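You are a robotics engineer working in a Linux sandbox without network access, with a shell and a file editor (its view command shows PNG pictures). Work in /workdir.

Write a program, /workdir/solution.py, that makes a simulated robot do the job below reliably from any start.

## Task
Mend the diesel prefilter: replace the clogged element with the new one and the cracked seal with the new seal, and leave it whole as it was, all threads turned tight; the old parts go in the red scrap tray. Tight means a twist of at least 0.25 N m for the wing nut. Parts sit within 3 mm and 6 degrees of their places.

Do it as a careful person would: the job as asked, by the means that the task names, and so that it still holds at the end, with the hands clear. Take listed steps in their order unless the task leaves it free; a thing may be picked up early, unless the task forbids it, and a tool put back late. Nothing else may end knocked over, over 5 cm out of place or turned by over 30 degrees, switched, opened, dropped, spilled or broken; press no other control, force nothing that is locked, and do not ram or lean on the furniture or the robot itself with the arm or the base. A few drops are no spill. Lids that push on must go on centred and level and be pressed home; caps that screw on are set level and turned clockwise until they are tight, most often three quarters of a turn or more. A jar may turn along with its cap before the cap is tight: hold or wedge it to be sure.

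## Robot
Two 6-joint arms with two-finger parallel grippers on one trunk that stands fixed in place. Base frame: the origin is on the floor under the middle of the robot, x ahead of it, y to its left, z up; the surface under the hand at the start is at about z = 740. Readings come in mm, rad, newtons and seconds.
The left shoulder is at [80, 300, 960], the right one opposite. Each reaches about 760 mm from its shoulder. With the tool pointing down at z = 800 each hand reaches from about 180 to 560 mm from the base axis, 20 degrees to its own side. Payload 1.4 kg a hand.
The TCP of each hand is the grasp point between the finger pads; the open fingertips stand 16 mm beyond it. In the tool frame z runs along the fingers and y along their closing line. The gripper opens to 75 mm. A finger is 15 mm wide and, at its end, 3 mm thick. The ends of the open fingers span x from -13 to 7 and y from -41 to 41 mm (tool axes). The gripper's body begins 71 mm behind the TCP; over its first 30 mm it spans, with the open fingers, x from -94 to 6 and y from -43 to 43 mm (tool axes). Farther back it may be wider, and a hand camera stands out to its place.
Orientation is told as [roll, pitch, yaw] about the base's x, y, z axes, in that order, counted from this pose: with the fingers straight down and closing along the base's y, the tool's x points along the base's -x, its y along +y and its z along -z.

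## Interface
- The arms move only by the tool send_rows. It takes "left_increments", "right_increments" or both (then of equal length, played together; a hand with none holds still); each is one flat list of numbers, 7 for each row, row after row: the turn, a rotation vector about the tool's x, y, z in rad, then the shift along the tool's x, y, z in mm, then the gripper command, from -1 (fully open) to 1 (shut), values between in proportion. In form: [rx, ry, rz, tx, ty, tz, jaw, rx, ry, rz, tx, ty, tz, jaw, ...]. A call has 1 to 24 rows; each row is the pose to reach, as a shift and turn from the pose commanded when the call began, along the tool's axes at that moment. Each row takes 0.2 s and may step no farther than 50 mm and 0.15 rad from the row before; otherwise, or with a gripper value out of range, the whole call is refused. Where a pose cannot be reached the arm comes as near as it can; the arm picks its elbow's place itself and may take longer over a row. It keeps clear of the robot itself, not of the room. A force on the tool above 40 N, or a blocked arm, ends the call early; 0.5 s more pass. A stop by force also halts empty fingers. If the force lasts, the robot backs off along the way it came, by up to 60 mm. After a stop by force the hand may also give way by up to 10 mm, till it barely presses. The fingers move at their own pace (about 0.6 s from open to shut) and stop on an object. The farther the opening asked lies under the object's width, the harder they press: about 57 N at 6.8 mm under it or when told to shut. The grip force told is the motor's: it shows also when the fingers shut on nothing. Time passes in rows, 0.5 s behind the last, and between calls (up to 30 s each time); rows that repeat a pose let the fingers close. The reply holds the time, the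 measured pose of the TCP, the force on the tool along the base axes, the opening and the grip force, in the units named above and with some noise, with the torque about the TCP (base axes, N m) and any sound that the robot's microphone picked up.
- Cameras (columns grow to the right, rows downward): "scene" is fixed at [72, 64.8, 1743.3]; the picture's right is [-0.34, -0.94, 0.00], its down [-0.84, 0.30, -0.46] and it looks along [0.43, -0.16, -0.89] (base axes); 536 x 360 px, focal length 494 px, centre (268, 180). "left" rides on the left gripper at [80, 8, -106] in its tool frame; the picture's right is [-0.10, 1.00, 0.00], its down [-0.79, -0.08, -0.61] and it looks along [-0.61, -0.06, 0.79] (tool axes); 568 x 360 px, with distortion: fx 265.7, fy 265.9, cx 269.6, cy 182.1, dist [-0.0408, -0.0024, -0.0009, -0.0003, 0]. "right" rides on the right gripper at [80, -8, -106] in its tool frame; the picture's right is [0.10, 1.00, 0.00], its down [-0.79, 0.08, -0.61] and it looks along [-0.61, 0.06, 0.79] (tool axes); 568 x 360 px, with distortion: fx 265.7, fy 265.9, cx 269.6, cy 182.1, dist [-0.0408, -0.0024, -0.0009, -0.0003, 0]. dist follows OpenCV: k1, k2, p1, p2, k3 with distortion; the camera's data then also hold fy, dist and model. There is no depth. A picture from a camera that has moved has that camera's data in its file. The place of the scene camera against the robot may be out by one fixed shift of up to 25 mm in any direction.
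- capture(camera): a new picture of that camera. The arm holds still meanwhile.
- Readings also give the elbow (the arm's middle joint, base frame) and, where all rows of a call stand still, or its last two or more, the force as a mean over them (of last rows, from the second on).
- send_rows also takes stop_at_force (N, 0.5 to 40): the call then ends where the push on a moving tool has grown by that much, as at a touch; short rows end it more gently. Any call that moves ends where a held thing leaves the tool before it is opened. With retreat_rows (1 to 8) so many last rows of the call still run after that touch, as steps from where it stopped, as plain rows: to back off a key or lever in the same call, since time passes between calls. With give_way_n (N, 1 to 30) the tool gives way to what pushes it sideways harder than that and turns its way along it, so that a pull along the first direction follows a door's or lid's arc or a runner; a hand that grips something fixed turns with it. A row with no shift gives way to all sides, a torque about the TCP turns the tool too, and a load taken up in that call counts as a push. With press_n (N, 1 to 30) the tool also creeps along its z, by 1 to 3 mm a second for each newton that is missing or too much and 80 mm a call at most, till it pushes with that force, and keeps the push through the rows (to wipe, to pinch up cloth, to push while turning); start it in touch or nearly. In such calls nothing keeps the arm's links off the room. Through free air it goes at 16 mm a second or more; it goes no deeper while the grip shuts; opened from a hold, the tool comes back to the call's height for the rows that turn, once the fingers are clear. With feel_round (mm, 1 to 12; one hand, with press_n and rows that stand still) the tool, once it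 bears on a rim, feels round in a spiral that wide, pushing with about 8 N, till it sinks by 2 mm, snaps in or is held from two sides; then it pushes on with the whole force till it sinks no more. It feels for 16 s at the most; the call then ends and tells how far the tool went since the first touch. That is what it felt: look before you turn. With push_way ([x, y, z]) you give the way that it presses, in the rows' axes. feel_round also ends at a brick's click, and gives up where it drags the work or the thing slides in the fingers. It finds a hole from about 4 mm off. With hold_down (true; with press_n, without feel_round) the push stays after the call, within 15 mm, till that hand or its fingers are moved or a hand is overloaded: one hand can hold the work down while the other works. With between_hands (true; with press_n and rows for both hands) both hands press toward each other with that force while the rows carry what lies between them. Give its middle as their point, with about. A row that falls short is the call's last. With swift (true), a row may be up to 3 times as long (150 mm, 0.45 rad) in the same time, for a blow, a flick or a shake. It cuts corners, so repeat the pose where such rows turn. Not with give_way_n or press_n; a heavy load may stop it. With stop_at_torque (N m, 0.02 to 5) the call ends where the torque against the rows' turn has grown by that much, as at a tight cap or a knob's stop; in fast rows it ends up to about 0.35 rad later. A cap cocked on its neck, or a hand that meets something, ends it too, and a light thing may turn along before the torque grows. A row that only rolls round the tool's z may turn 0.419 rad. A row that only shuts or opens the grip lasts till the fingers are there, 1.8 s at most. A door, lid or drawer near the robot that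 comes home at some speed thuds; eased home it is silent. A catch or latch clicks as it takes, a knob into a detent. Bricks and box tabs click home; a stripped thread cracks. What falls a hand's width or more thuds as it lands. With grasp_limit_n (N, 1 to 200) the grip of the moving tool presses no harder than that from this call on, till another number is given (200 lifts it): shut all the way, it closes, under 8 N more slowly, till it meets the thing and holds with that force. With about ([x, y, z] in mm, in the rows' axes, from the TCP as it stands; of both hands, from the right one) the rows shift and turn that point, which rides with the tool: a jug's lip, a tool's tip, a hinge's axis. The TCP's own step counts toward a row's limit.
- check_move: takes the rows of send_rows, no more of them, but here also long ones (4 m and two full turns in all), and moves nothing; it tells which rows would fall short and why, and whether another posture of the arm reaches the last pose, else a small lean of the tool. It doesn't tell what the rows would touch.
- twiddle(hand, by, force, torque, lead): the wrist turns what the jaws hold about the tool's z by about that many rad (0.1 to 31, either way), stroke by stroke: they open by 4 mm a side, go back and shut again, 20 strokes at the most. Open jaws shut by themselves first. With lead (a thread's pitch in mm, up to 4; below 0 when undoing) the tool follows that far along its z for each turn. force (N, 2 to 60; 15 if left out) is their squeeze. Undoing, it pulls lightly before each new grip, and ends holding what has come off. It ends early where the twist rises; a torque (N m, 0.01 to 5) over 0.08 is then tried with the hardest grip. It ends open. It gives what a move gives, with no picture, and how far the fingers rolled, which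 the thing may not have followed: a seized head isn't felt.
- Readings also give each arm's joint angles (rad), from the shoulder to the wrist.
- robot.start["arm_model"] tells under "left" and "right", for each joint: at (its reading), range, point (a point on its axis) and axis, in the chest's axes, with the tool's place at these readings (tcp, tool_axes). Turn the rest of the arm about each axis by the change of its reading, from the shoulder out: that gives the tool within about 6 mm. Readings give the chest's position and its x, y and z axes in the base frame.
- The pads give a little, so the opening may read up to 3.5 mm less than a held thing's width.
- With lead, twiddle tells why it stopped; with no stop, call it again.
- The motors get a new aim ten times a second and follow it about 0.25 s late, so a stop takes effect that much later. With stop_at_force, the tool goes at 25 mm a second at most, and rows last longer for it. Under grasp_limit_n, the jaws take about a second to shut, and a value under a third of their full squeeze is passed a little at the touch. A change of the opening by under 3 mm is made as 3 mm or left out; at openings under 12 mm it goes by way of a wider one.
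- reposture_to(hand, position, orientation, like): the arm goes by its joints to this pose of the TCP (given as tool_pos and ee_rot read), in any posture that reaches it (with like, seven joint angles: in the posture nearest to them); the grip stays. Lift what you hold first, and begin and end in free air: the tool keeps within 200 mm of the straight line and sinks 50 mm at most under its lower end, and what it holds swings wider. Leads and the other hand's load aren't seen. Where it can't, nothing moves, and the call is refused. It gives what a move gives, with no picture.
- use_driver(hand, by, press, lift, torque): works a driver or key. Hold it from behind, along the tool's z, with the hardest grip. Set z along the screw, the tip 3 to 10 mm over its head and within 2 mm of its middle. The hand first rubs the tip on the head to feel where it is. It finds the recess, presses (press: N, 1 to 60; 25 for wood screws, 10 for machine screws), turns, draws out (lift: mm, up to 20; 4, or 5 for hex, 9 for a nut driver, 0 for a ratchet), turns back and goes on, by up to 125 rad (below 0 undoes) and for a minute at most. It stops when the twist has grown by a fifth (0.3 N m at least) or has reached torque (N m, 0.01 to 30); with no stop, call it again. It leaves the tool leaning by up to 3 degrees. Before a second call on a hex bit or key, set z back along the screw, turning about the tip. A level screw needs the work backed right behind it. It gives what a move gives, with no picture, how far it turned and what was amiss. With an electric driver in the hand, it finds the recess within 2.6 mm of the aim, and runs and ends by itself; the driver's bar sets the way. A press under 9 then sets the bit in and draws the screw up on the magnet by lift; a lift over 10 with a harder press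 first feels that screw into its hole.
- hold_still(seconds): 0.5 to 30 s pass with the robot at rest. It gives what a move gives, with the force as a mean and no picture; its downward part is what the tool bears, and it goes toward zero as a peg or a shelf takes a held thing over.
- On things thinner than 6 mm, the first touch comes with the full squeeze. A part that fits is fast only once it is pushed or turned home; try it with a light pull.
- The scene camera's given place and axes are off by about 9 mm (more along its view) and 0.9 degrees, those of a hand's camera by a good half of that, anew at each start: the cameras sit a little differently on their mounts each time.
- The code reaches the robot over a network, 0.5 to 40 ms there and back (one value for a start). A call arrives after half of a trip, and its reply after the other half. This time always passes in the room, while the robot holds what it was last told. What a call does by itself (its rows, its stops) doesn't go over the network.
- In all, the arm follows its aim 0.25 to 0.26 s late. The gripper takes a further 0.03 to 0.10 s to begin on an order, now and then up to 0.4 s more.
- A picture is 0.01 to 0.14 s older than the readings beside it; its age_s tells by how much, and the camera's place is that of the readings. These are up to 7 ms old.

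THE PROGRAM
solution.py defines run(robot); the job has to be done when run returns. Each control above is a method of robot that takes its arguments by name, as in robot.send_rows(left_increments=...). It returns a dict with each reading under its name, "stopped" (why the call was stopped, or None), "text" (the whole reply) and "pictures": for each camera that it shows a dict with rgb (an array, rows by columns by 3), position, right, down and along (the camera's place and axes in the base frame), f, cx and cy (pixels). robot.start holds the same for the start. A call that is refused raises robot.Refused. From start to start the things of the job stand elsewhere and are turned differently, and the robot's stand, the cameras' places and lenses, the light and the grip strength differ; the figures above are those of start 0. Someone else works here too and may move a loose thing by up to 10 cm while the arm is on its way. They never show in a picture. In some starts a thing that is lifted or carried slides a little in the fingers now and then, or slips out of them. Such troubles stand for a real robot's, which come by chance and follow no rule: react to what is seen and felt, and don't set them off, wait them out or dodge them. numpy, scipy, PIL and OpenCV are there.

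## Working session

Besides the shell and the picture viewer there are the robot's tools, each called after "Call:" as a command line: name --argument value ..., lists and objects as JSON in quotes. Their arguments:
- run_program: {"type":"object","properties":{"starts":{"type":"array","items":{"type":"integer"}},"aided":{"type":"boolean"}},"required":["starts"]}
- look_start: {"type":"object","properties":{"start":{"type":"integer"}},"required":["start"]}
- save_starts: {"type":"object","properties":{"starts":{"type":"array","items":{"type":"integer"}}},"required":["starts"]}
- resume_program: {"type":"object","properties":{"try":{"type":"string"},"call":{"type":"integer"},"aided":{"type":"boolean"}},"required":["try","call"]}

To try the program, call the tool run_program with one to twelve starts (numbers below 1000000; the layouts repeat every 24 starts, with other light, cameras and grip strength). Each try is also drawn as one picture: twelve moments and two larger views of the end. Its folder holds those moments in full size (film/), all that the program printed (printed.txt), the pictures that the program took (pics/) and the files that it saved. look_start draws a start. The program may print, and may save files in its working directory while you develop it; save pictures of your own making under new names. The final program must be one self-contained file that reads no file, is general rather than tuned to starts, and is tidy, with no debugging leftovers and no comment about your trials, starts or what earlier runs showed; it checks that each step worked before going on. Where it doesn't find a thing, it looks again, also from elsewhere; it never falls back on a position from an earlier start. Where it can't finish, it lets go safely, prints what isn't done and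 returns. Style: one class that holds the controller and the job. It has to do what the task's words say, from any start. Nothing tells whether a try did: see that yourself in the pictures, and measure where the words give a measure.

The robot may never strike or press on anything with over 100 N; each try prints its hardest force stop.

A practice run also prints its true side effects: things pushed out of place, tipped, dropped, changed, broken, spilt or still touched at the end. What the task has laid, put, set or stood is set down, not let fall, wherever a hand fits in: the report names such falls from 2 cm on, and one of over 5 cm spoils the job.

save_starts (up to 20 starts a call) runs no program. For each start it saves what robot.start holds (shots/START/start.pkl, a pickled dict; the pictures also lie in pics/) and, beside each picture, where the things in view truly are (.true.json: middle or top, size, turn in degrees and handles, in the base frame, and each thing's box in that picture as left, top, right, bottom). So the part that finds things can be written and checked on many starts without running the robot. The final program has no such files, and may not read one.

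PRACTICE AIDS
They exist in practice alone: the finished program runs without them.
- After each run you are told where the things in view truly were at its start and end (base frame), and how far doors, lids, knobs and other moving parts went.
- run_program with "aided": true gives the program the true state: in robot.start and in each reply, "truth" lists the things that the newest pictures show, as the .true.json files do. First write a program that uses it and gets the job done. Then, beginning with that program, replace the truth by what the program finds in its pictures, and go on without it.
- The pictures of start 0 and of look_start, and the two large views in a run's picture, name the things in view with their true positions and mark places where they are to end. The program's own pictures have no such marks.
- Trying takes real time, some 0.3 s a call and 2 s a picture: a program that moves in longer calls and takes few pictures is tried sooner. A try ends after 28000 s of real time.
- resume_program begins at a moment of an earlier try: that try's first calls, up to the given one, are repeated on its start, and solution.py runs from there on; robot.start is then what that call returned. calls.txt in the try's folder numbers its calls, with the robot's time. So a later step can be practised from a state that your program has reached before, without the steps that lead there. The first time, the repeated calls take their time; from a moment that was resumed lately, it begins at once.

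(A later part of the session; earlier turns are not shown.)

View /tmp/m.png

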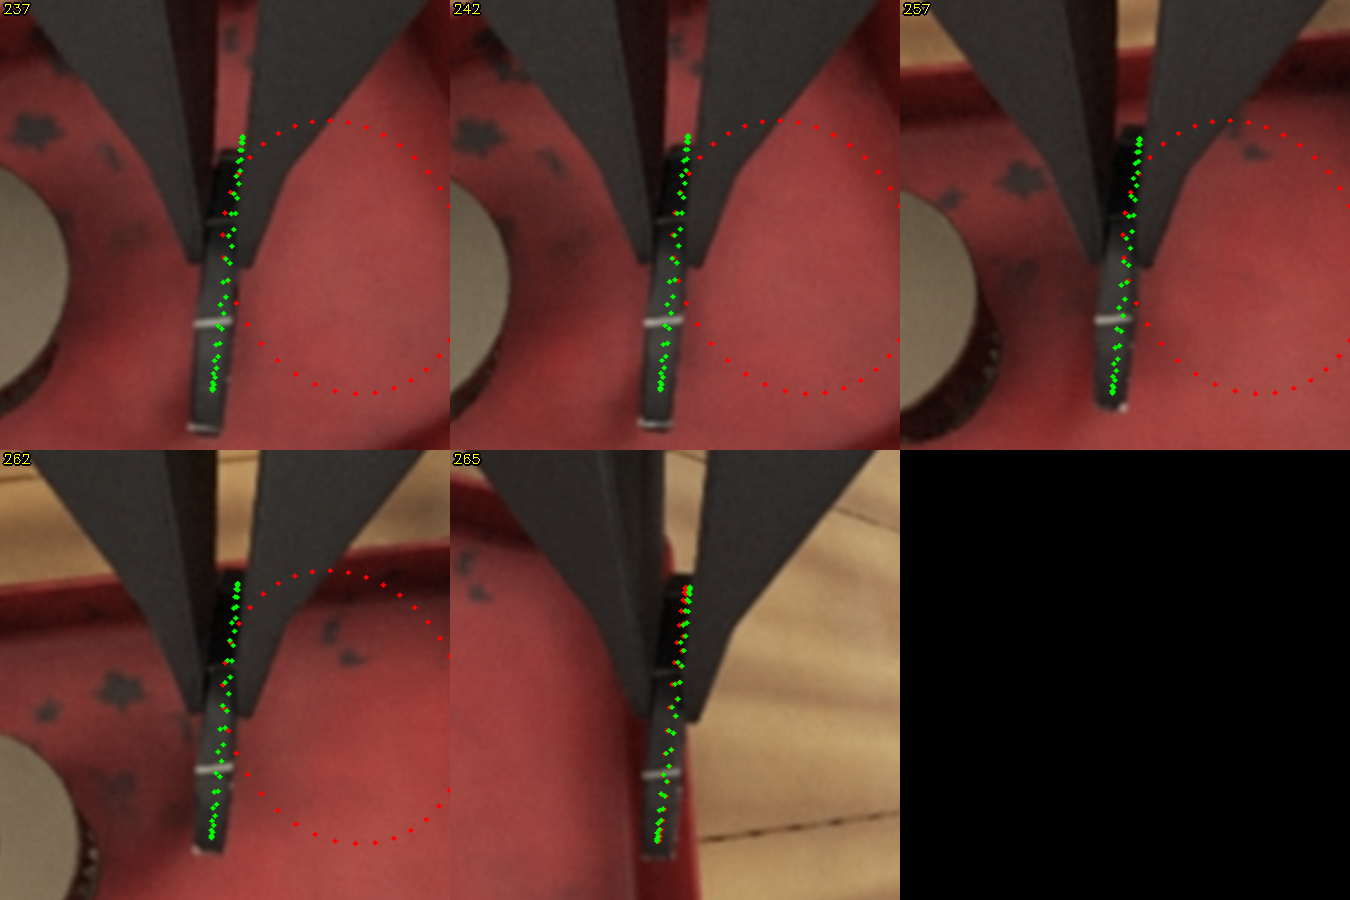

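```bash
cd /workdir && wc -l src/*.py && grep -n "arange(-0.75" -B45 -A40 src/60_handle.py
```

```text
    94 src/10_head.py
   138 src/20_shapes.py
   240 src/25_parts.py
    87 src/27_grips.py
   268 src/30_class.py
   279 src/40_vision.py
   245 src/45_find.py
   266 src/50_plan.py
   209 src/60_handle.py
   333 src/70_job.py
     4 src/90_run.py
  2163 total
37-            self.insist(self.glide(arm, shifted(-4 * grip.backed * Z) @ tool, 8))
38-            if not grip.backed:
39-                within = 1.4 if name in RINGS else 2.5
40-                self.settle(arm, tool, within, 11 * Z, within, tries=3)
41-            opening = self.jaws(arm, 0, grasp_limit_n=grip.force)
42-            if abs(opening - grip.width) > 3:
43-                raise Setback(f"the fingers did not get hold of the {name}")
44-        except Setback:
45-            self.jaws(arm, grip.gape)
46-            self.withdraw(arm, top)
47-            raise
48-        hold, held = np.linalg.inv(grip.tool), self.tool(arm)
49-        off = (np.linalg.inv(held) @ self.things.pop(name) - hold)[:3, 3]
50-        arm.load, arm.grip, arm.hold = name, grip, shifted(off * (1, 0, 1)) @ hold
51-        self.insist(self.glide(arm, shifted((top[2, 3] - held[2, 3]) * Z) @ held, 14))
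52-        self.trim(arm)
53-
54-    def shove(self, name):
55-        """Push a fallen part that no grip fits a little way into the open."""
56-        shoving = self.setbacks and self.fallen(name) and not self.on_stud(name) and self.shoving(name)
57-        if shoving:
58-            arm, way = shoving
59-            self.travel(arm, way[0], FORK)
60-            self.lower(arm, way[1], 3, short=4)
61-            for pose in way[1:]:
62-                self.glide(arm, pose, 6)
63-            self.last_seen = self.middle(name)
64-            del self.things[name]
65-
66-    def check_load(self, arm, view):
67-        """Measure how the part sits in the fingers: much as before, or slid and swung between them."""
68-        def slid(change):
69-            return shifted(10 * Z) @ change @ shifted(-10 * Z) @ arm.hold
70-
71-        name, tool = arm.load, self.view_tool(view)
72-        sizes = (1.5, 0.4, 1.5, 0.05, 0.05, 0.03) if name in RINGS else (1.5, 0.4, 1.5, 0.01, 0.05, 0.01)
73-        root = 100 * gap(arm.hold, slid(step(np.diag(sizes) / 100)))
74-        pose, doubt = tool @ arm.hold, root.T @ root
75-        near = self.recognise(view, name, pose, doubt, pose)
76-        starts = [None, near.pose]
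77-        if near.share < 0.75:
78-            swings, drops = grid([-0.2, 0, 0.2], np.arange(0, SHAPES[name].bounds[1][2] / 3.5, 5)).T
79-            starts += list(tool @ slid(turned(Y, swings)) @ shifted(np.outer(drops, -Z)))
80-        fits = [self.recognise(view, name, pose, 16 * doubt, start) for start in starts]
81-        if name in RINGS and not arm.grip.backed:
82:            rolled = pose @ WALL @ turned(Y, np.arange(-0.75, 1.2, 0.15)) @ np.linalg.inv(WALL)
83-            fits += [self.recognise(view, name, pose, doubt, pose) for pose in rolled]
84-        near.merit += 0.06
85-        fit = self.best(fit for fit in [near, *fits]
86-                        if name not in RINGS or 8.5 < (np.linalg.inv(tool) @ fit.pose @ WALL)[2, 3] < 18)
87-        if fit and fit.share > 0.5 and fit.count > 15:
88-            arm.hold = np.linalg.inv(tool) @ fit.pose
89-
90-    def bring_over(self, arm, places, costs):
91-        """Carry the load over the best of these places. Returns that place, or None."""
92-        for _ in range(4):
93-            tool = np.linalg.inv(arm.hold)
94-            place = self.best_stance(arm, arm.load, tool, arm.grip.gape, places, costs)[1]
95-            if place is None:
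96-                return None
97-            self.travel(arm, self.way_out(place, place @ tool)[-1])
98-            view = self.look_round(arm)
99-            self.check_load(arm, view)
100-            if not self.review(view):
101-                raise Setback("something has moved near the place")
102-            if np.linalg.norm(gap(np.eye(4), arm.hold @ tool) / np.repeat([5, 0.1], 3)) < 1:
103-                return place
104-        raise Setback(f"the {arm.load} does not sit still in the fingers")
105-
106-    def let_go(self, arm, place, top):
107-        """Release the load where it stands, and rise."""
108-        if np.linalg.norm(gap(self.tool(arm), self.goal_tool(arm))[:3]) > 2 or arm.load == "bowl":
109-            self.retrim(arm, np.zeros(6))
110-            self.glide(arm, shifted(-0.5 * Z) @ self.tool(arm))
111-        self.things[arm.load], arm.load = place, None
112-        self.jaws(arm, arm.grip.gape)
113-        self.withdraw(arm, top)
114-
115-    def set_down(self, arm, place, floor):
116-        """Stand the load on the bench or in the tray, from just above. A slight lean rights itself."""
117-        tool, top = place @ np.linalg.inv(arm.hold), self.goal_tool(arm)
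118-        self.lower(arm, tool, 2.5)
119-        self.insist(self.glide(arm, shifted((-1 if arm.load in RINGS else -4) * Z) @ tool, 6))
120-        if lean(place) < 1:
121-            place = frame(bearing(place[:3, 0]) * Z, place[:3, 3])
122-        lowest = carry(place, SHAPES[arm.load].shell)[:, 2].min()
```

```bash
cd /workdir && sed -i 's/np.arange(-0.75, 1.2, 0.15)/np.arange(-0.75, 1.55, 0.15)/' src/60_handle.py && cat src/10_head.py src/20_shapes.py src/25_parts.py
```

```text
"""Mend the diesel prefilter: new element, new seal, old parts into the scrap tray.

The filter is bolted down, so it serves as the landmark on which both arms and their
cameras are calibrated. Every part is found by its colours, measured by its edges,
and measured again in the fingers before it is threaded over the stud.
Lengths are in mm, angles in rad, poses are 4 x 4 matrices.
"""
from contextlib import suppress
from dataclasses import dataclass
from itertools import product
from types import SimpleNamespace
from typing import Callable

import cv2
import numpy as np
from scipy.spatial.transform import Rotation

HANDS = ("right", "left")
BENCH = 740.0
OPEN = 75.0
DEGREE = np.pi / 180
X, Y, Z = np.eye(3)


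# ---------------------------------------------------------------- poses

def frame(turn=(0, 0, 0), shift=(0, 0, 0)):
    """Pose(s) from rotation vector(s) and shift(s)."""
    turn, shift = np.broadcast_arrays(np.asarray(turn, float), np.asarray(shift, float))
    pose = np.zeros(turn.shape[:-1] + (4, 4))
    matrices = Rotation.from_rotvec(turn.reshape(-1, 3).copy()).as_matrix()
    pose[..., :3, :3] = matrices.reshape(turn.shape[:-1] + (3, 3))
    pose[..., :3, 3] = shift
    pose[..., 3, 3] = 1
    return pose


def shifted(shift):
    return frame(shift=shift)


def turned(axis, angle):
    return frame(turn=np.multiply.outer(angle, axis))


def step(change):
    """Pose(s) from six numbers: the shift, then the rotation vector."""
    return frame(change[..., 3:], change[..., :3])


def gap(first, second):
    """The six numbers that lead from the first pose to the second, in the first one's axes."""
    between = np.linalg.inv(first) @ second
    turn = Rotation.from_matrix(between[..., :3, :3].reshape(-1, 3, 3)).as_rotvec()
    return np.concatenate([between[..., :3, 3], turn.reshape(between.shape[:-2] + (3,))], -1)


def carry(pose, points):
    """Points given in a pose's axes, in the axes outside it."""
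    return np.atleast_2d(points) @ np.swapaxes(pose[..., :3, :3], -1, -2) + pose[..., None, :3, 3]


def unit(vectors):
    return vectors / (np.linalg.norm(vectors, axis=-1, keepdims=True) + 1e-12)


def wrap(angle, period=2 * np.pi):
    return (angle + period / 2) % period - period / 2


def bearing(vector):
    return np.arctan2(vector[..., 1], vector[..., 0])


def lean(pose):
    """The angle between a pose's z and the vertical."""
    return np.arccos(np.clip(pose[..., 2, 2], -1, 1))


def tool_pose(position, heading, tilt=0.0):
    """The tool pointing down, its camera looking along the heading, tilted toward the heading."""
    return shifted(position) @ turned(Z, heading) @ turned(Y, np.pi - np.asarray(tilt))


def spread(shift, turn, pose=np.eye(4)):
    """Covariance of a pose, in its own axes, from standard deviations in the axes outside it."""
    sizes = np.r_[np.broadcast_to(shift, 3), np.broadcast_to(turn, 3)]
    root = sizes[:, None] * np.kron(np.eye(2), pose[:3, :3])
    return root.T @ root


def grid(*axes):
    return np.stack(np.meshgrid(*axes, indexing="ij"), -1).reshape(-1, len(axes)).astype(float)



# ---------------------------------------------------------------- shapes
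# An edge is a row of ten numbers: point, direction, and the change in red, green, blue and
# saturation that is expected when it is crossed from left to right (all zero: any change).

BRIGHTER = np.array([0.33, 0.34, 0.33, 0])
WARMER = np.array([0.8, 0.2, -1, 0])
REDDER = np.array([1.0, -1, 0, 0])
MORE_RED = np.array([1.0, 0, 0, 0])
PALER = np.array([0.0, 0, 0, -1])
ANY = np.zeros(4)
WOOD, GREY, WHITE, CHARCOAL, BLACK, RED, BLUE, GREEN, YELLOW, AMBER = range(10)
FACING, SQUARELY, BESIDE = (-1, 0), (-1, -0.35), (-0.27, 0.27)


def line(start, end, count, change):
    start, end = np.asarray(start, float), np.asarray(end, float)
    points = start + np.outer((np.arange(count) + 0.7) / (count + 0.4), end - start)
    return np.c_[points, np.tile(np.r_[unit(end - start), change], (count, 1))]


def circle(radius, height, count, centre=(0, 0)):
    angle = (np.arange(count) + 0.5) * 2 * np.pi / count
    return np.c_[centre[0] + radius * np.cos(angle), centre[1] + radius * np.sin(angle),
                 np.full(count, height)]


def rim(radius, height, count, change, centre=(0, 0)):
    return np.c_[circle(radius, height, count, centre), np.cross(Z, circle(1, 0, count)),
                 np.tile(change, (count, 1))]


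def around(edges, inside, eye):
    """The edges, directed so that the eye has the point inside on their left."""
    points, directions = edges[:, :3], edges[:, 3:6]
    sense = np.sign((np.cross(directions, eye - points) * (points - inside)).sum(1))
    return np.c_[points, directions * sense[:, None], edges[:, 6:]]


def drum(radius, foot, top, eye, change):
    """The outline of an upright cylinder."""
    edges = []
    for height, open_end in ((foot, eye[2] < foot), (top, eye[2] > top)):
        end = rim(radius, height, int(12 + 1.5 * radius), change)
        edges.append(end[(end[:, :2] @ eye[:2] > radius ** 2) != open_end])
    half = np.arccos(min(1.0, radius / (np.hypot(*eye[:2]) + 1e-9)))
    if half > 0.6:
        for angle in bearing(eye) + np.array([half, -half]):
            side = radius * np.array([np.cos(angle), np.sin(angle)])
            edges.append(line([*side, foot], [*side, top], int((top - foot) / 4.5), change))
    return around(np.concatenate(edges), Z * (foot + top) / 2, eye)


def bore(radius, foot, top, eye, change):
    """The mouth of a hole, at the end that is turned to the eye."""
    height = top if eye[2] > top else foot
    edges = around(rim(radius, height, 14, change), Z * height, eye)
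    return edges if abs(unit(eye - Z * (foot + top) / 2)[2]) > 0.45 else edges[:0]


def slab(low, high, eye, spacing, change, taper=0.0):
    """The outline of a flat box between two corners, its foot set in by the taper."""
    corners = np.array([low[:2], (high[0], low[1]), high[:2], (low[0], high[1])], float)
    sides = []
    for start, end in zip(corners, np.roll(corners, -1, 0)):
        side = line([*start, high[2]], [*end, high[2]], int(np.hypot(*(end - start)) / spacing), change)
        outward = np.cross(side[0, 3:6], Z)
        down = (low[2] - high[2]) * Z - taper * outward
        if (eye - side[0, :3]) @ np.cross(down, side[0, 3:6]) > 0:
            side[:, :3] += down
        sides.append(side)
    return np.concatenate(sides)


def hoop(radius, thickness, height, eye, change, sparse):
    """The outline of a ring whose section is a rounded square, sparse where its shadow lies."""
    edges = rim(radius, height, 48, change)
    points, directions = edges[:, :3], edges[:, 3:6]
    across = unit(np.cross(directions, eye - points))
    across *= thickness * (1 + 0.45 * across[:, 2:] ** 2 * (1 - across[:, 2:] ** 2))
    edges = np.r_[np.c_[points + across, directions, edges[:, 6:]],
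                  np.c_[points - across, -directions, edges[:, 6:]]]
    return edges[(edges[:, 2] > height - thickness / 3) | (np.arange(len(edges)) % sparse == 0)]


def behind(points, eye, cylinder, grown=0.0):
    """Which points an upright cylinder (x, y, radius, foot, top) hides from the eye."""
    x, y, radius, foot, top = cylinder
    ray = eye - points + 1e-9
    ends = (np.array([[foot - grown], [top + grown]]) - points[:, 2]) / ray[:, 2]
    first, last = np.maximum(ends.min(0), 0), np.minimum(ends.max(0), 1)
    offset = points[:, :2] - (x, y)
    nearest = np.clip(-(offset * ray[:, :2]).sum(1) / (ray[:, :2] ** 2).sum(1), first, last)
    miss = np.linalg.norm(offset + nearest[:, None] * ray[:, :2], axis=1)
    return (first < last) & (miss < radius + grown)


def distance(shape, points):
    """How far points, given in a thing's axes, lie outside its cylinders and boxes."""
    def outside(*excess):
        return (np.sqrt(sum(np.maximum(part, 0) ** 2 for part in excess))
                + np.minimum(np.max(excess, axis=0), 0))

    x, y, z = points.T
    return np.min(
        [outside(np.hypot(x - at_x, y - at_y) - radius, np.maximum(foot - z, z - top))
         for at_x, at_y, radius, foot, top in shape.cylinders]
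        + [outside(*(np.abs(carry(np.linalg.inv(middle), points)) - half).T)
           for middle, half in shape.boxes], axis=0)


def box(low, high, pose=np.eye(4)):
    """A box between two corners, as the pose of its middle and its half sizes."""
    return pose @ shifted(np.add(low, high) / 2), np.subtract(high, low) / 2


def patch(points, colour, weight, normals=(0, 0, 0), slants=FACING):
    """Where a colour is expected or, with a negative weight, not expected.

    A point counts only while the cosine between its normal and the ray lies within the slants.
    """
    points = np.atleast_2d(points)
    return np.c_[points, np.broadcast_to(normals, points.shape),
                 np.tile([colour, weight / len(points), *slants], (len(points), 1))]


def mantle(radius, heights, colour, weight, slants=FACING):
    """Patches round an upright cylinder."""
    return np.concatenate([patch(circle(radius, height, 12), colour, weight / len(heights),
                                 circle(1, 0, 12), slants) for height in heights])


def lid(radius, height, colour, weight):
    """Patches on a cylinder's top: its colour inside the rim, and another one outside."""
    return np.r_[patch(circle(0.6 * radius, height, 5), colour, weight / 4, Z),
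                 patch(circle(radius - 2.5, height, 9), colour, weight / 2, Z),
                 patch(circle(radius + 5, height, 9), colour, -weight / 2, Z)]


# ---------------------------------------------------------------- the gripper

FINGER_OUTLINE = np.array([
    (6.4, 20.5, -46), (6.1, 13.3, -28), (5.2, 7.3, -11), (5.2, 5.5, 0), (5.05, 2.7, 15.5),
    (4.5, 1.6, 16), (4.5, 0.25, 16), (-6.5, 0.25, 15.8), (-15.7, 0.1, 5), (-28.6, 0.75, -10),
    (-48.3, 2.1, -32)])


def finger_edges(opening):
    edges = []
    for side in (1, -1):
        outline = (FINGER_OUTLINE + Y * opening / 2) * (1, side, 1)
        edges += [line(a, b, 4, side * BRIGHTER) for a, b in zip(outline, outline[1:])]
    return np.concatenate(edges)


def gripper_balls(opening):
    """Balls (x, y, z, radius) in the tool's axes that stand for fingers, rail, camera and wrist.

    The first is the wrist's motor, which does not turn with the tool and is placed later.
    The radii at the fingertips are negative, since they may touch lightly.
    """
    front, back = FINGER_OUTLINE[:5], FINGER_OUTLINE[:6:-1]
    finger = []
    for z in (16, 12, 7, 1, -6, -14, -22, -30, -38, -46):
        last, first = np.interp(z, front[:, 2], front[:, 0]), np.interp(z, back[:, 2], back[:, 0])
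        first -= max(0, back[0, 2] - z)
        thickness = np.interp(z, front[:, 2], front[:, 1])
        for share in np.linspace(0, 1, int((last - first) / 11) + 2):
            x = first + share * (last - first)
            finger += [(x, opening / 2, z), (x, opening / 2 + thickness * (0.5 + share / 2), z)]
    half = max(58, opening / 2 + 31)
    points = np.r_[finger, np.multiply(finger, (1, -1, 1)),
                   grid([-94, 7], np.linspace(-half, half, 13), [-55, -72, -90]),
                   grid(np.linspace(-83, -4, 7), [-half, half], [-55, -72, -90])]
    return np.r_[[(-45, 0, -165, 42)], np.c_[points, np.interp(points[:, 2], (0, 12), (0, -2))],
                 grid(np.linspace(-87, 0, 8), np.linspace(7 - half, half - 7, 10), [-62], [7]),
                 grid([-45], [0], [-110, -140], [32]), grid([-45], [0], [-180, -220], [45]),
                 grid([5, 25, 45, 65], [-10, 10], [-123], [7]), grid([85], [-14, 14], [-120], [20])]


# ---------------------------------------------------------------- the things
# Each thing's origin is in the middle of its foot, with z up as it stands in the filter.

SEAL_RADIUS = 26.0
SPIGOT_TOP, STUD_TOP, TRAY_FLOOR = 63.0, 161.0, 4.0
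PITCH, NUT_FREE = 1.25, 155.5
WING = np.array([(9.5, 3.6), (14.5, 4.6), (22.4, 12), (21.5, 22.3), (14.7, 22.4), (9.5, 14.8)])
SEATS = {"old seal": 50, "new seal": 50, "old element": 63, "new element": 63,
         "collar": 123, "bowl": 56, "nut": 148}
RINGS = ("old seal", "new seal")
# A ring at rest on the spigot: its tilt, how far aside it hangs, and its least and greatest rise.
HANGING = np.transpose([(0, 0, 0, 11), (0.2, 1.2, 6, 10), (0.35, 3, 7, 9), (0.55, 8.5, 7, 7), (0.68, 10.2, 6, 6)])


@dataclass
class Shape:
    """What a thing looks like, what room it takes, and how it can lie on the bench.

    It stands up by itself from the steady tilt, and looks the same after a turn by its symmetry.
    A search tries it at these strides, with its middle within the hollow of its colour.
    Its apparent size tells its distance only to within the size error.
    """

    edges: Callable
    patches: list
    colour: int
    middle: tuple
    cylinders: list = ()
    boxes: list = ()
    rests: list = (np.eye(4),)
    steady: float = 0.35
    symmetry: float = 0.0
    stride: float = 6.0
    yaw_stride: float = 0.25
    hollow: float = 8.0
    size_error: float = 0.015
    side_patches: list = ()

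    def __post_init__(self):
        self.side_patches = np.concatenate(self.side_patches or self.patches)
        self.patches = np.concatenate(self.patches)
        self.hulls = [np.concatenate([circle(radius, height, 4 * int(radius / 6 + 1), (x, y))
                                      for height in (foot, top)])
                      for x, y, radius, foot, top in self.cylinders]
        self.hulls += [carry(middle, grid(*zip(-half, half))) for middle, half in self.boxes]
        self.shell = np.concatenate(self.hulls)
        self.bounds = self.shell.min(0), self.shell.max(0)

    def looks(self, pose):
        """The patches for a pose: on its side, a thing's metal ends mirror the bench."""
        return self.side_patches if lean(pose) > 0.9 else self.patches


def head_edges(eye):
    washers = [rim(7.95, 10, 10, -BRIGHTER, centre) for centre in product((-37, 37), (-62, 62))]
    return np.concatenate([
        slab((-49.5, -74.55, 3.2), (49.5, 74.55, 7.4), eye, 5, WARMER),
        slab((-47.95, -45.1, 9.1), (-36.15, 45.1, 9.1), eye, 3.9, -BRIGHTER),
        rim(33.6, 34, 16, ANY), *washers])


def nut_edges(eye):
    hub = drum(8.85, 0.6, 13.8, eye, PALER)
    edges = [hub[np.abs(hub[:, 0]) > 4], bore(4.4, 0, 13.8, eye, BRIGHTER)]
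    for side in (1, -1):
        corners = np.c_[np.zeros(len(WING)), WING * (side, 1)]
        for start, end in zip(corners, corners[1:]):
            in_view = side * np.cross(end - start, X) @ (eye - start) > 0
            face = 2.1 * X * np.sign(eye[0]) * (-1 if in_view else 1)
            edge = line(start + face, end + face, int(np.linalg.norm(end - start) / 2), PALER)
            edges.append(around(edge, corners.mean(0), eye))
    return np.concatenate(edges)


def collar_edges(eye):
    return np.r_[drum(16.95, 0.9, 2.7, eye, ANY), drum(11.6, 3, 19, eye, ANY),
                 bore(6.3, 0, 19, eye, BRIGHTER)]


def bowl_edges(eye):
    top, hole = rim(27.4, 91.7, 48, ANY), bore(4.6, 89, 92, eye, ANY)
    steepness = unit(eye - 92 * Z)[2]
    if steepness > 0.78:
        return np.r_[top, hole]
    cap = np.r_[drum(27.75, 83, 91.8, eye, ANY), hole]
    if steepness > 0.45:
        return np.r_[cap, top[top[:, :2] @ unit(eye[:2]) > 12]]
    wall, joint = drum(27.3, 0, 80, eye, PALER), top if steepness > 0 else rim(27.6, 83, 48, ANY)
    return np.r_[cap, wall[wall[:, 2] < 80], joint[joint[:, :2] @ unit(eye[:2]) > 12]]


def leaflet_edges(eye):
    left, right = carry(LEAFLET_FACE, [(0, 210, 0), (0, 210, 200), (0, -210, 0), (0, -210, 200)]
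                        ).reshape(2, 2, 3)
    return np.r_[line(left[1], left[0], 12, -PALER), line(left[0], right[0], 40, -PALER),
                 line(right[0], right[1], 12, -PALER)]


def lying(height, middle, pitch=np.pi / 2, roll=0.0):
    """The pose of a thing that has fallen over, with the middle of its axis at this height."""
    return frame(pitch * Y, height * Z) @ frame(roll * Z, -middle * Z)


def element_edges(eye):
    caps, pleats = (drum(radius, 0.3, 59.7, eye, ANY) for radius in (20.3, 19.85))
    end = rim(20.25, 59.5 if eye[2] > 30 else 0.5, 40, ANY)
    return np.r_[caps[caps[:, 5] == 0], pleats[pleats[:, 5] != 0], bore(6.4, 0, 60, eye, BRIGHTER),
                 end[end[:, :2] @ unit(eye[:2]) > 9]]


def element(pleats, caps):
    return Shape(
        element_edges,
        [*caps, mantle(20, (9, 30, 51), pleats, 2), mantle(26, (10, 30, 50), pleats, -3, BESIDE),
         patch([(0, 0, -9), (0, 0, 69)], pleats, -0.4, [-Z, Z], BESIDE)],
        pleats, (0, 0, 30), cylinders=[(0, 0, 20.3, 0, 60)], rests=[np.eye(4), lying(20.3, 30)],
        side_patches=[mantle(20, (7, 30, 53), pleats, 4), mantle(25, (5, 30, 55), pleats, -2, BESIDE),
                      mantle(20, (-4, 64), pleats, -2, SQUARELY)])


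def seal(colour, change, sparse, rests):
    return Shape(
        lambda eye: hoop(SEAL_RADIUS, 3, 3, eye, change, sparse),
        [patch(circle(SEAL_RADIUS, 3, 24), colour, 2), patch(circle(15, 3, 8), colour, -0.5),
         patch(circle(35, 3, 12), colour, -0.5)],
        colour, (0, 0, 3), cylinders=[(*at[:2], 3, 0.5, 5.5) for at in circle(SEAL_RADIUS, 0, 20)],
        rests=rests, stride=4, hollow=26)


LEAFLET_FACE = frame(30 * DEGREE * Y, -96 * X)
BARE_BENCH = patch(np.r_[circle(15, 0, 4), circle(45, 0, 8)], WOOD, 1)
TRAY_RIM = slab((-63.5, -93.3, 30), (63.5, 93.3, 30), Z, 30, ANY)
TRAY_OUTWARD = np.cross(TRAY_RIM[:, 3:6], Z)
SHAPES = {
    "head": Shape(
        head_edges,
        [patch(grid([-2, 2], [-68, -63], [23]), BLUE, 2, unit(0.6 * Z - Y)),
         patch(grid([-2, 2], [63, 68], [23]), RED, 2, unit(0.6 * Z + Y)),
         patch(grid([-42], [-42, 42], [9]), WHITE, 0.5),
         patch(grid([-44, -30, 22, 44], [-69, -50, 50, 69], [8]), GREY, 3),
         patch(grid([-58, 58], [-66, -40, 40, 66], [4]), WOOD, 1.5),
         patch(grid([-42, -25, 25, 42], [-83, 83], [4]), WOOD, 1.5)],
        GREY, (0, 0, 4), symmetry=2 * np.pi, stride=9, hollow=15, boxes=[box((-50, -75, 0), (50, 75, 9))],
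        cylinders=[(0, 0, 33.6, 8, 34), (0, 0, 27, 34, 50), (0, 0, 25.5, 50, 57.5),
                   (0, 0, 22, 50, SPIGOT_TOP), (0, 0, 5.5, SPIGOT_TOP, 135), (0, 0, 4, 135, STUD_TOP)]
        + [(0, y, 9.5, 12, 30) for y in (-66, -54, -41, 41, 54, 66)]),
    "nut": Shape(
        nut_edges,
        [patch(grid([0], [-19, -14, 14, 19], [12, 18]), YELLOW, 2), mantle(8, [6], YELLOW, 2),
         patch(grid([0], [-29, 29], [8, 18]), YELLOW, -0.8), mantle(15, [2], YELLOW, -1, BESIDE),
         patch(grid([-16, 16], [-19, 19], [14]), YELLOW, -0.8)],
        YELLOW, (0, 0, 7), symmetry=np.pi, stride=4, size_error=0.04,
        rests=[np.eye(4), lying(9, 7, roll=0.3), lying(9, 7, roll=-0.3), lying(11.8, 7, 2.23)], steady=0.5,
        cylinders=[(0, 0, 9.3, 0, 14)] + [(0, y, 2.5, 8, 23) for y in (-20, -16, -12, 12, 16, 20)]),
    "collar": Shape(
        collar_edges,
        [patch(circle(9.5, 18, 8), WHITE, 1, Z), patch(circle(14, 2, 10), GREY, 1),
         patch(circle(9.5, 16, 8), GREY, 1, -Z), patch([0, 0, 19], WHITE, -0.2, Z),
         patch(circle(23, -2, 12), GREY, -1.5), mantle(17, [16], GREY, -1, BESIDE)],
        GREY, (0, 0, 7), cylinders=[(0, 0, 17, 0, 3), (0, 0, 12, 3, 19)], stride=4,
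        rests=[np.eye(4), lying(15, 7, 1.87), lying(12, 7, np.pi)], steady=0.8, yaw_stride=0.4),
    "bowl": Shape(
        bowl_edges,
        [lid(29, 89, GREY, 2), mantle(27, [87], GREY, 0.5), mantle(27, (20, 60), GREY, -0.5)],
        GREY, (0, 0, 86), cylinders=[(0, 0, 27.8, 0, 92)], rests=[np.eye(4), lying(27.6, 46)],
        stride=5, yaw_stride=0.16, hollow=26,
        side_patches=[mantle(27.5, [87.5], GREY, 3, SQUARELY), mantle(35, [87], GREY, -1.5, BESIDE),
                      mantle(23, (6, 25, 45), AMBER, 2.5, BESIDE),
                      mantle(34, (6, 25, 45), AMBER, -1, BESIDE),
                      patch(circle(15, 125, 6), GREY, -1), mantle(24, (25, 50), GREY, -0.5, BESIDE)]),
    "old element": element(BLACK, [patch(circle(14, 60, 8), BLACK, -1, Z),
                                   patch(circle(2, 60, 3), BLACK, 0.4, Z)]),
    "new element": element(YELLOW, [lid(20, 60, GREY, 1)]),
    "old seal": seal(CHARCOAL, MORE_RED, 3, [np.eye(4)]),
    "new seal": seal(GREEN, REDDER, 1, [np.eye(4), shifted(12 * Z)]),
    "rest": Shape(
        lambda eye: slab((-15.8, -39.8, 12), (15.8, 39.8, 12), eye, 3, -BRIGHTER),
        [patch(grid([-10, 10], [-35, 0, 35], [12]), WOOD, 1)],
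        WOOD, (0, 0, 12), symmetry=np.pi, boxes=[box((-16, -40, 0), (16, 40, 12))]),
    "tray": Shape(
        lambda eye: slab((-63.5, -93.3, 0), (63.5, 93.3, 30), eye, 9, -REDDER, taper=4),
        [patch(TRAY_RIM[:, :3] - 6 * TRAY_OUTWARD - 6 * Z, RED, 2),
         patch(TRAY_RIM[:, :3] + 6 * TRAY_OUTWARD, RED, -1.5, -TRAY_OUTWARD),
         patch(TRAY_RIM[:, :3] + 6 * TRAY_OUTWARD - 30 * Z, RED, -1.5, TRAY_OUTWARD)],
        RED, (0, 0, 4), symmetry=np.pi, stride=9, yaw_stride=0.15,
        boxes=[box((-65, -95, -10), (65, 95, 4)), box((-69, -99, 0), (-58, 99, 32)),
               box((58, -99, 0), (69, 99, 32)), box((-69, -99, 0), (69, -88, 32)),
               box((-69, 88, 0), (69, 99, 32))]),
    "leaflet": Shape(
        leaflet_edges,
        [patch(carry(LEAFLET_FACE, grid([0], np.linspace(-204, 204, 12), [6, 130])), GREY, 2),
         patch(carry(LEAFLET_FACE, grid([0], [-204, 204], [30, 60, 90])), WHITE, 1),
         patch(carry(LEAFLET_FACE, grid([0], [-222, 222], [40, 70, 100])), WHITE, -1),
         patch(grid([-106], np.linspace(-200, 200, 12), [0]), WOOD, 1.5)],
        GREY, (-60, 0, 62), symmetry=2 * np.pi, stride=16,
        boxes=[box((0, -210, 0), (200, 210, 306), LEAFLET_FACE)]),
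}
```

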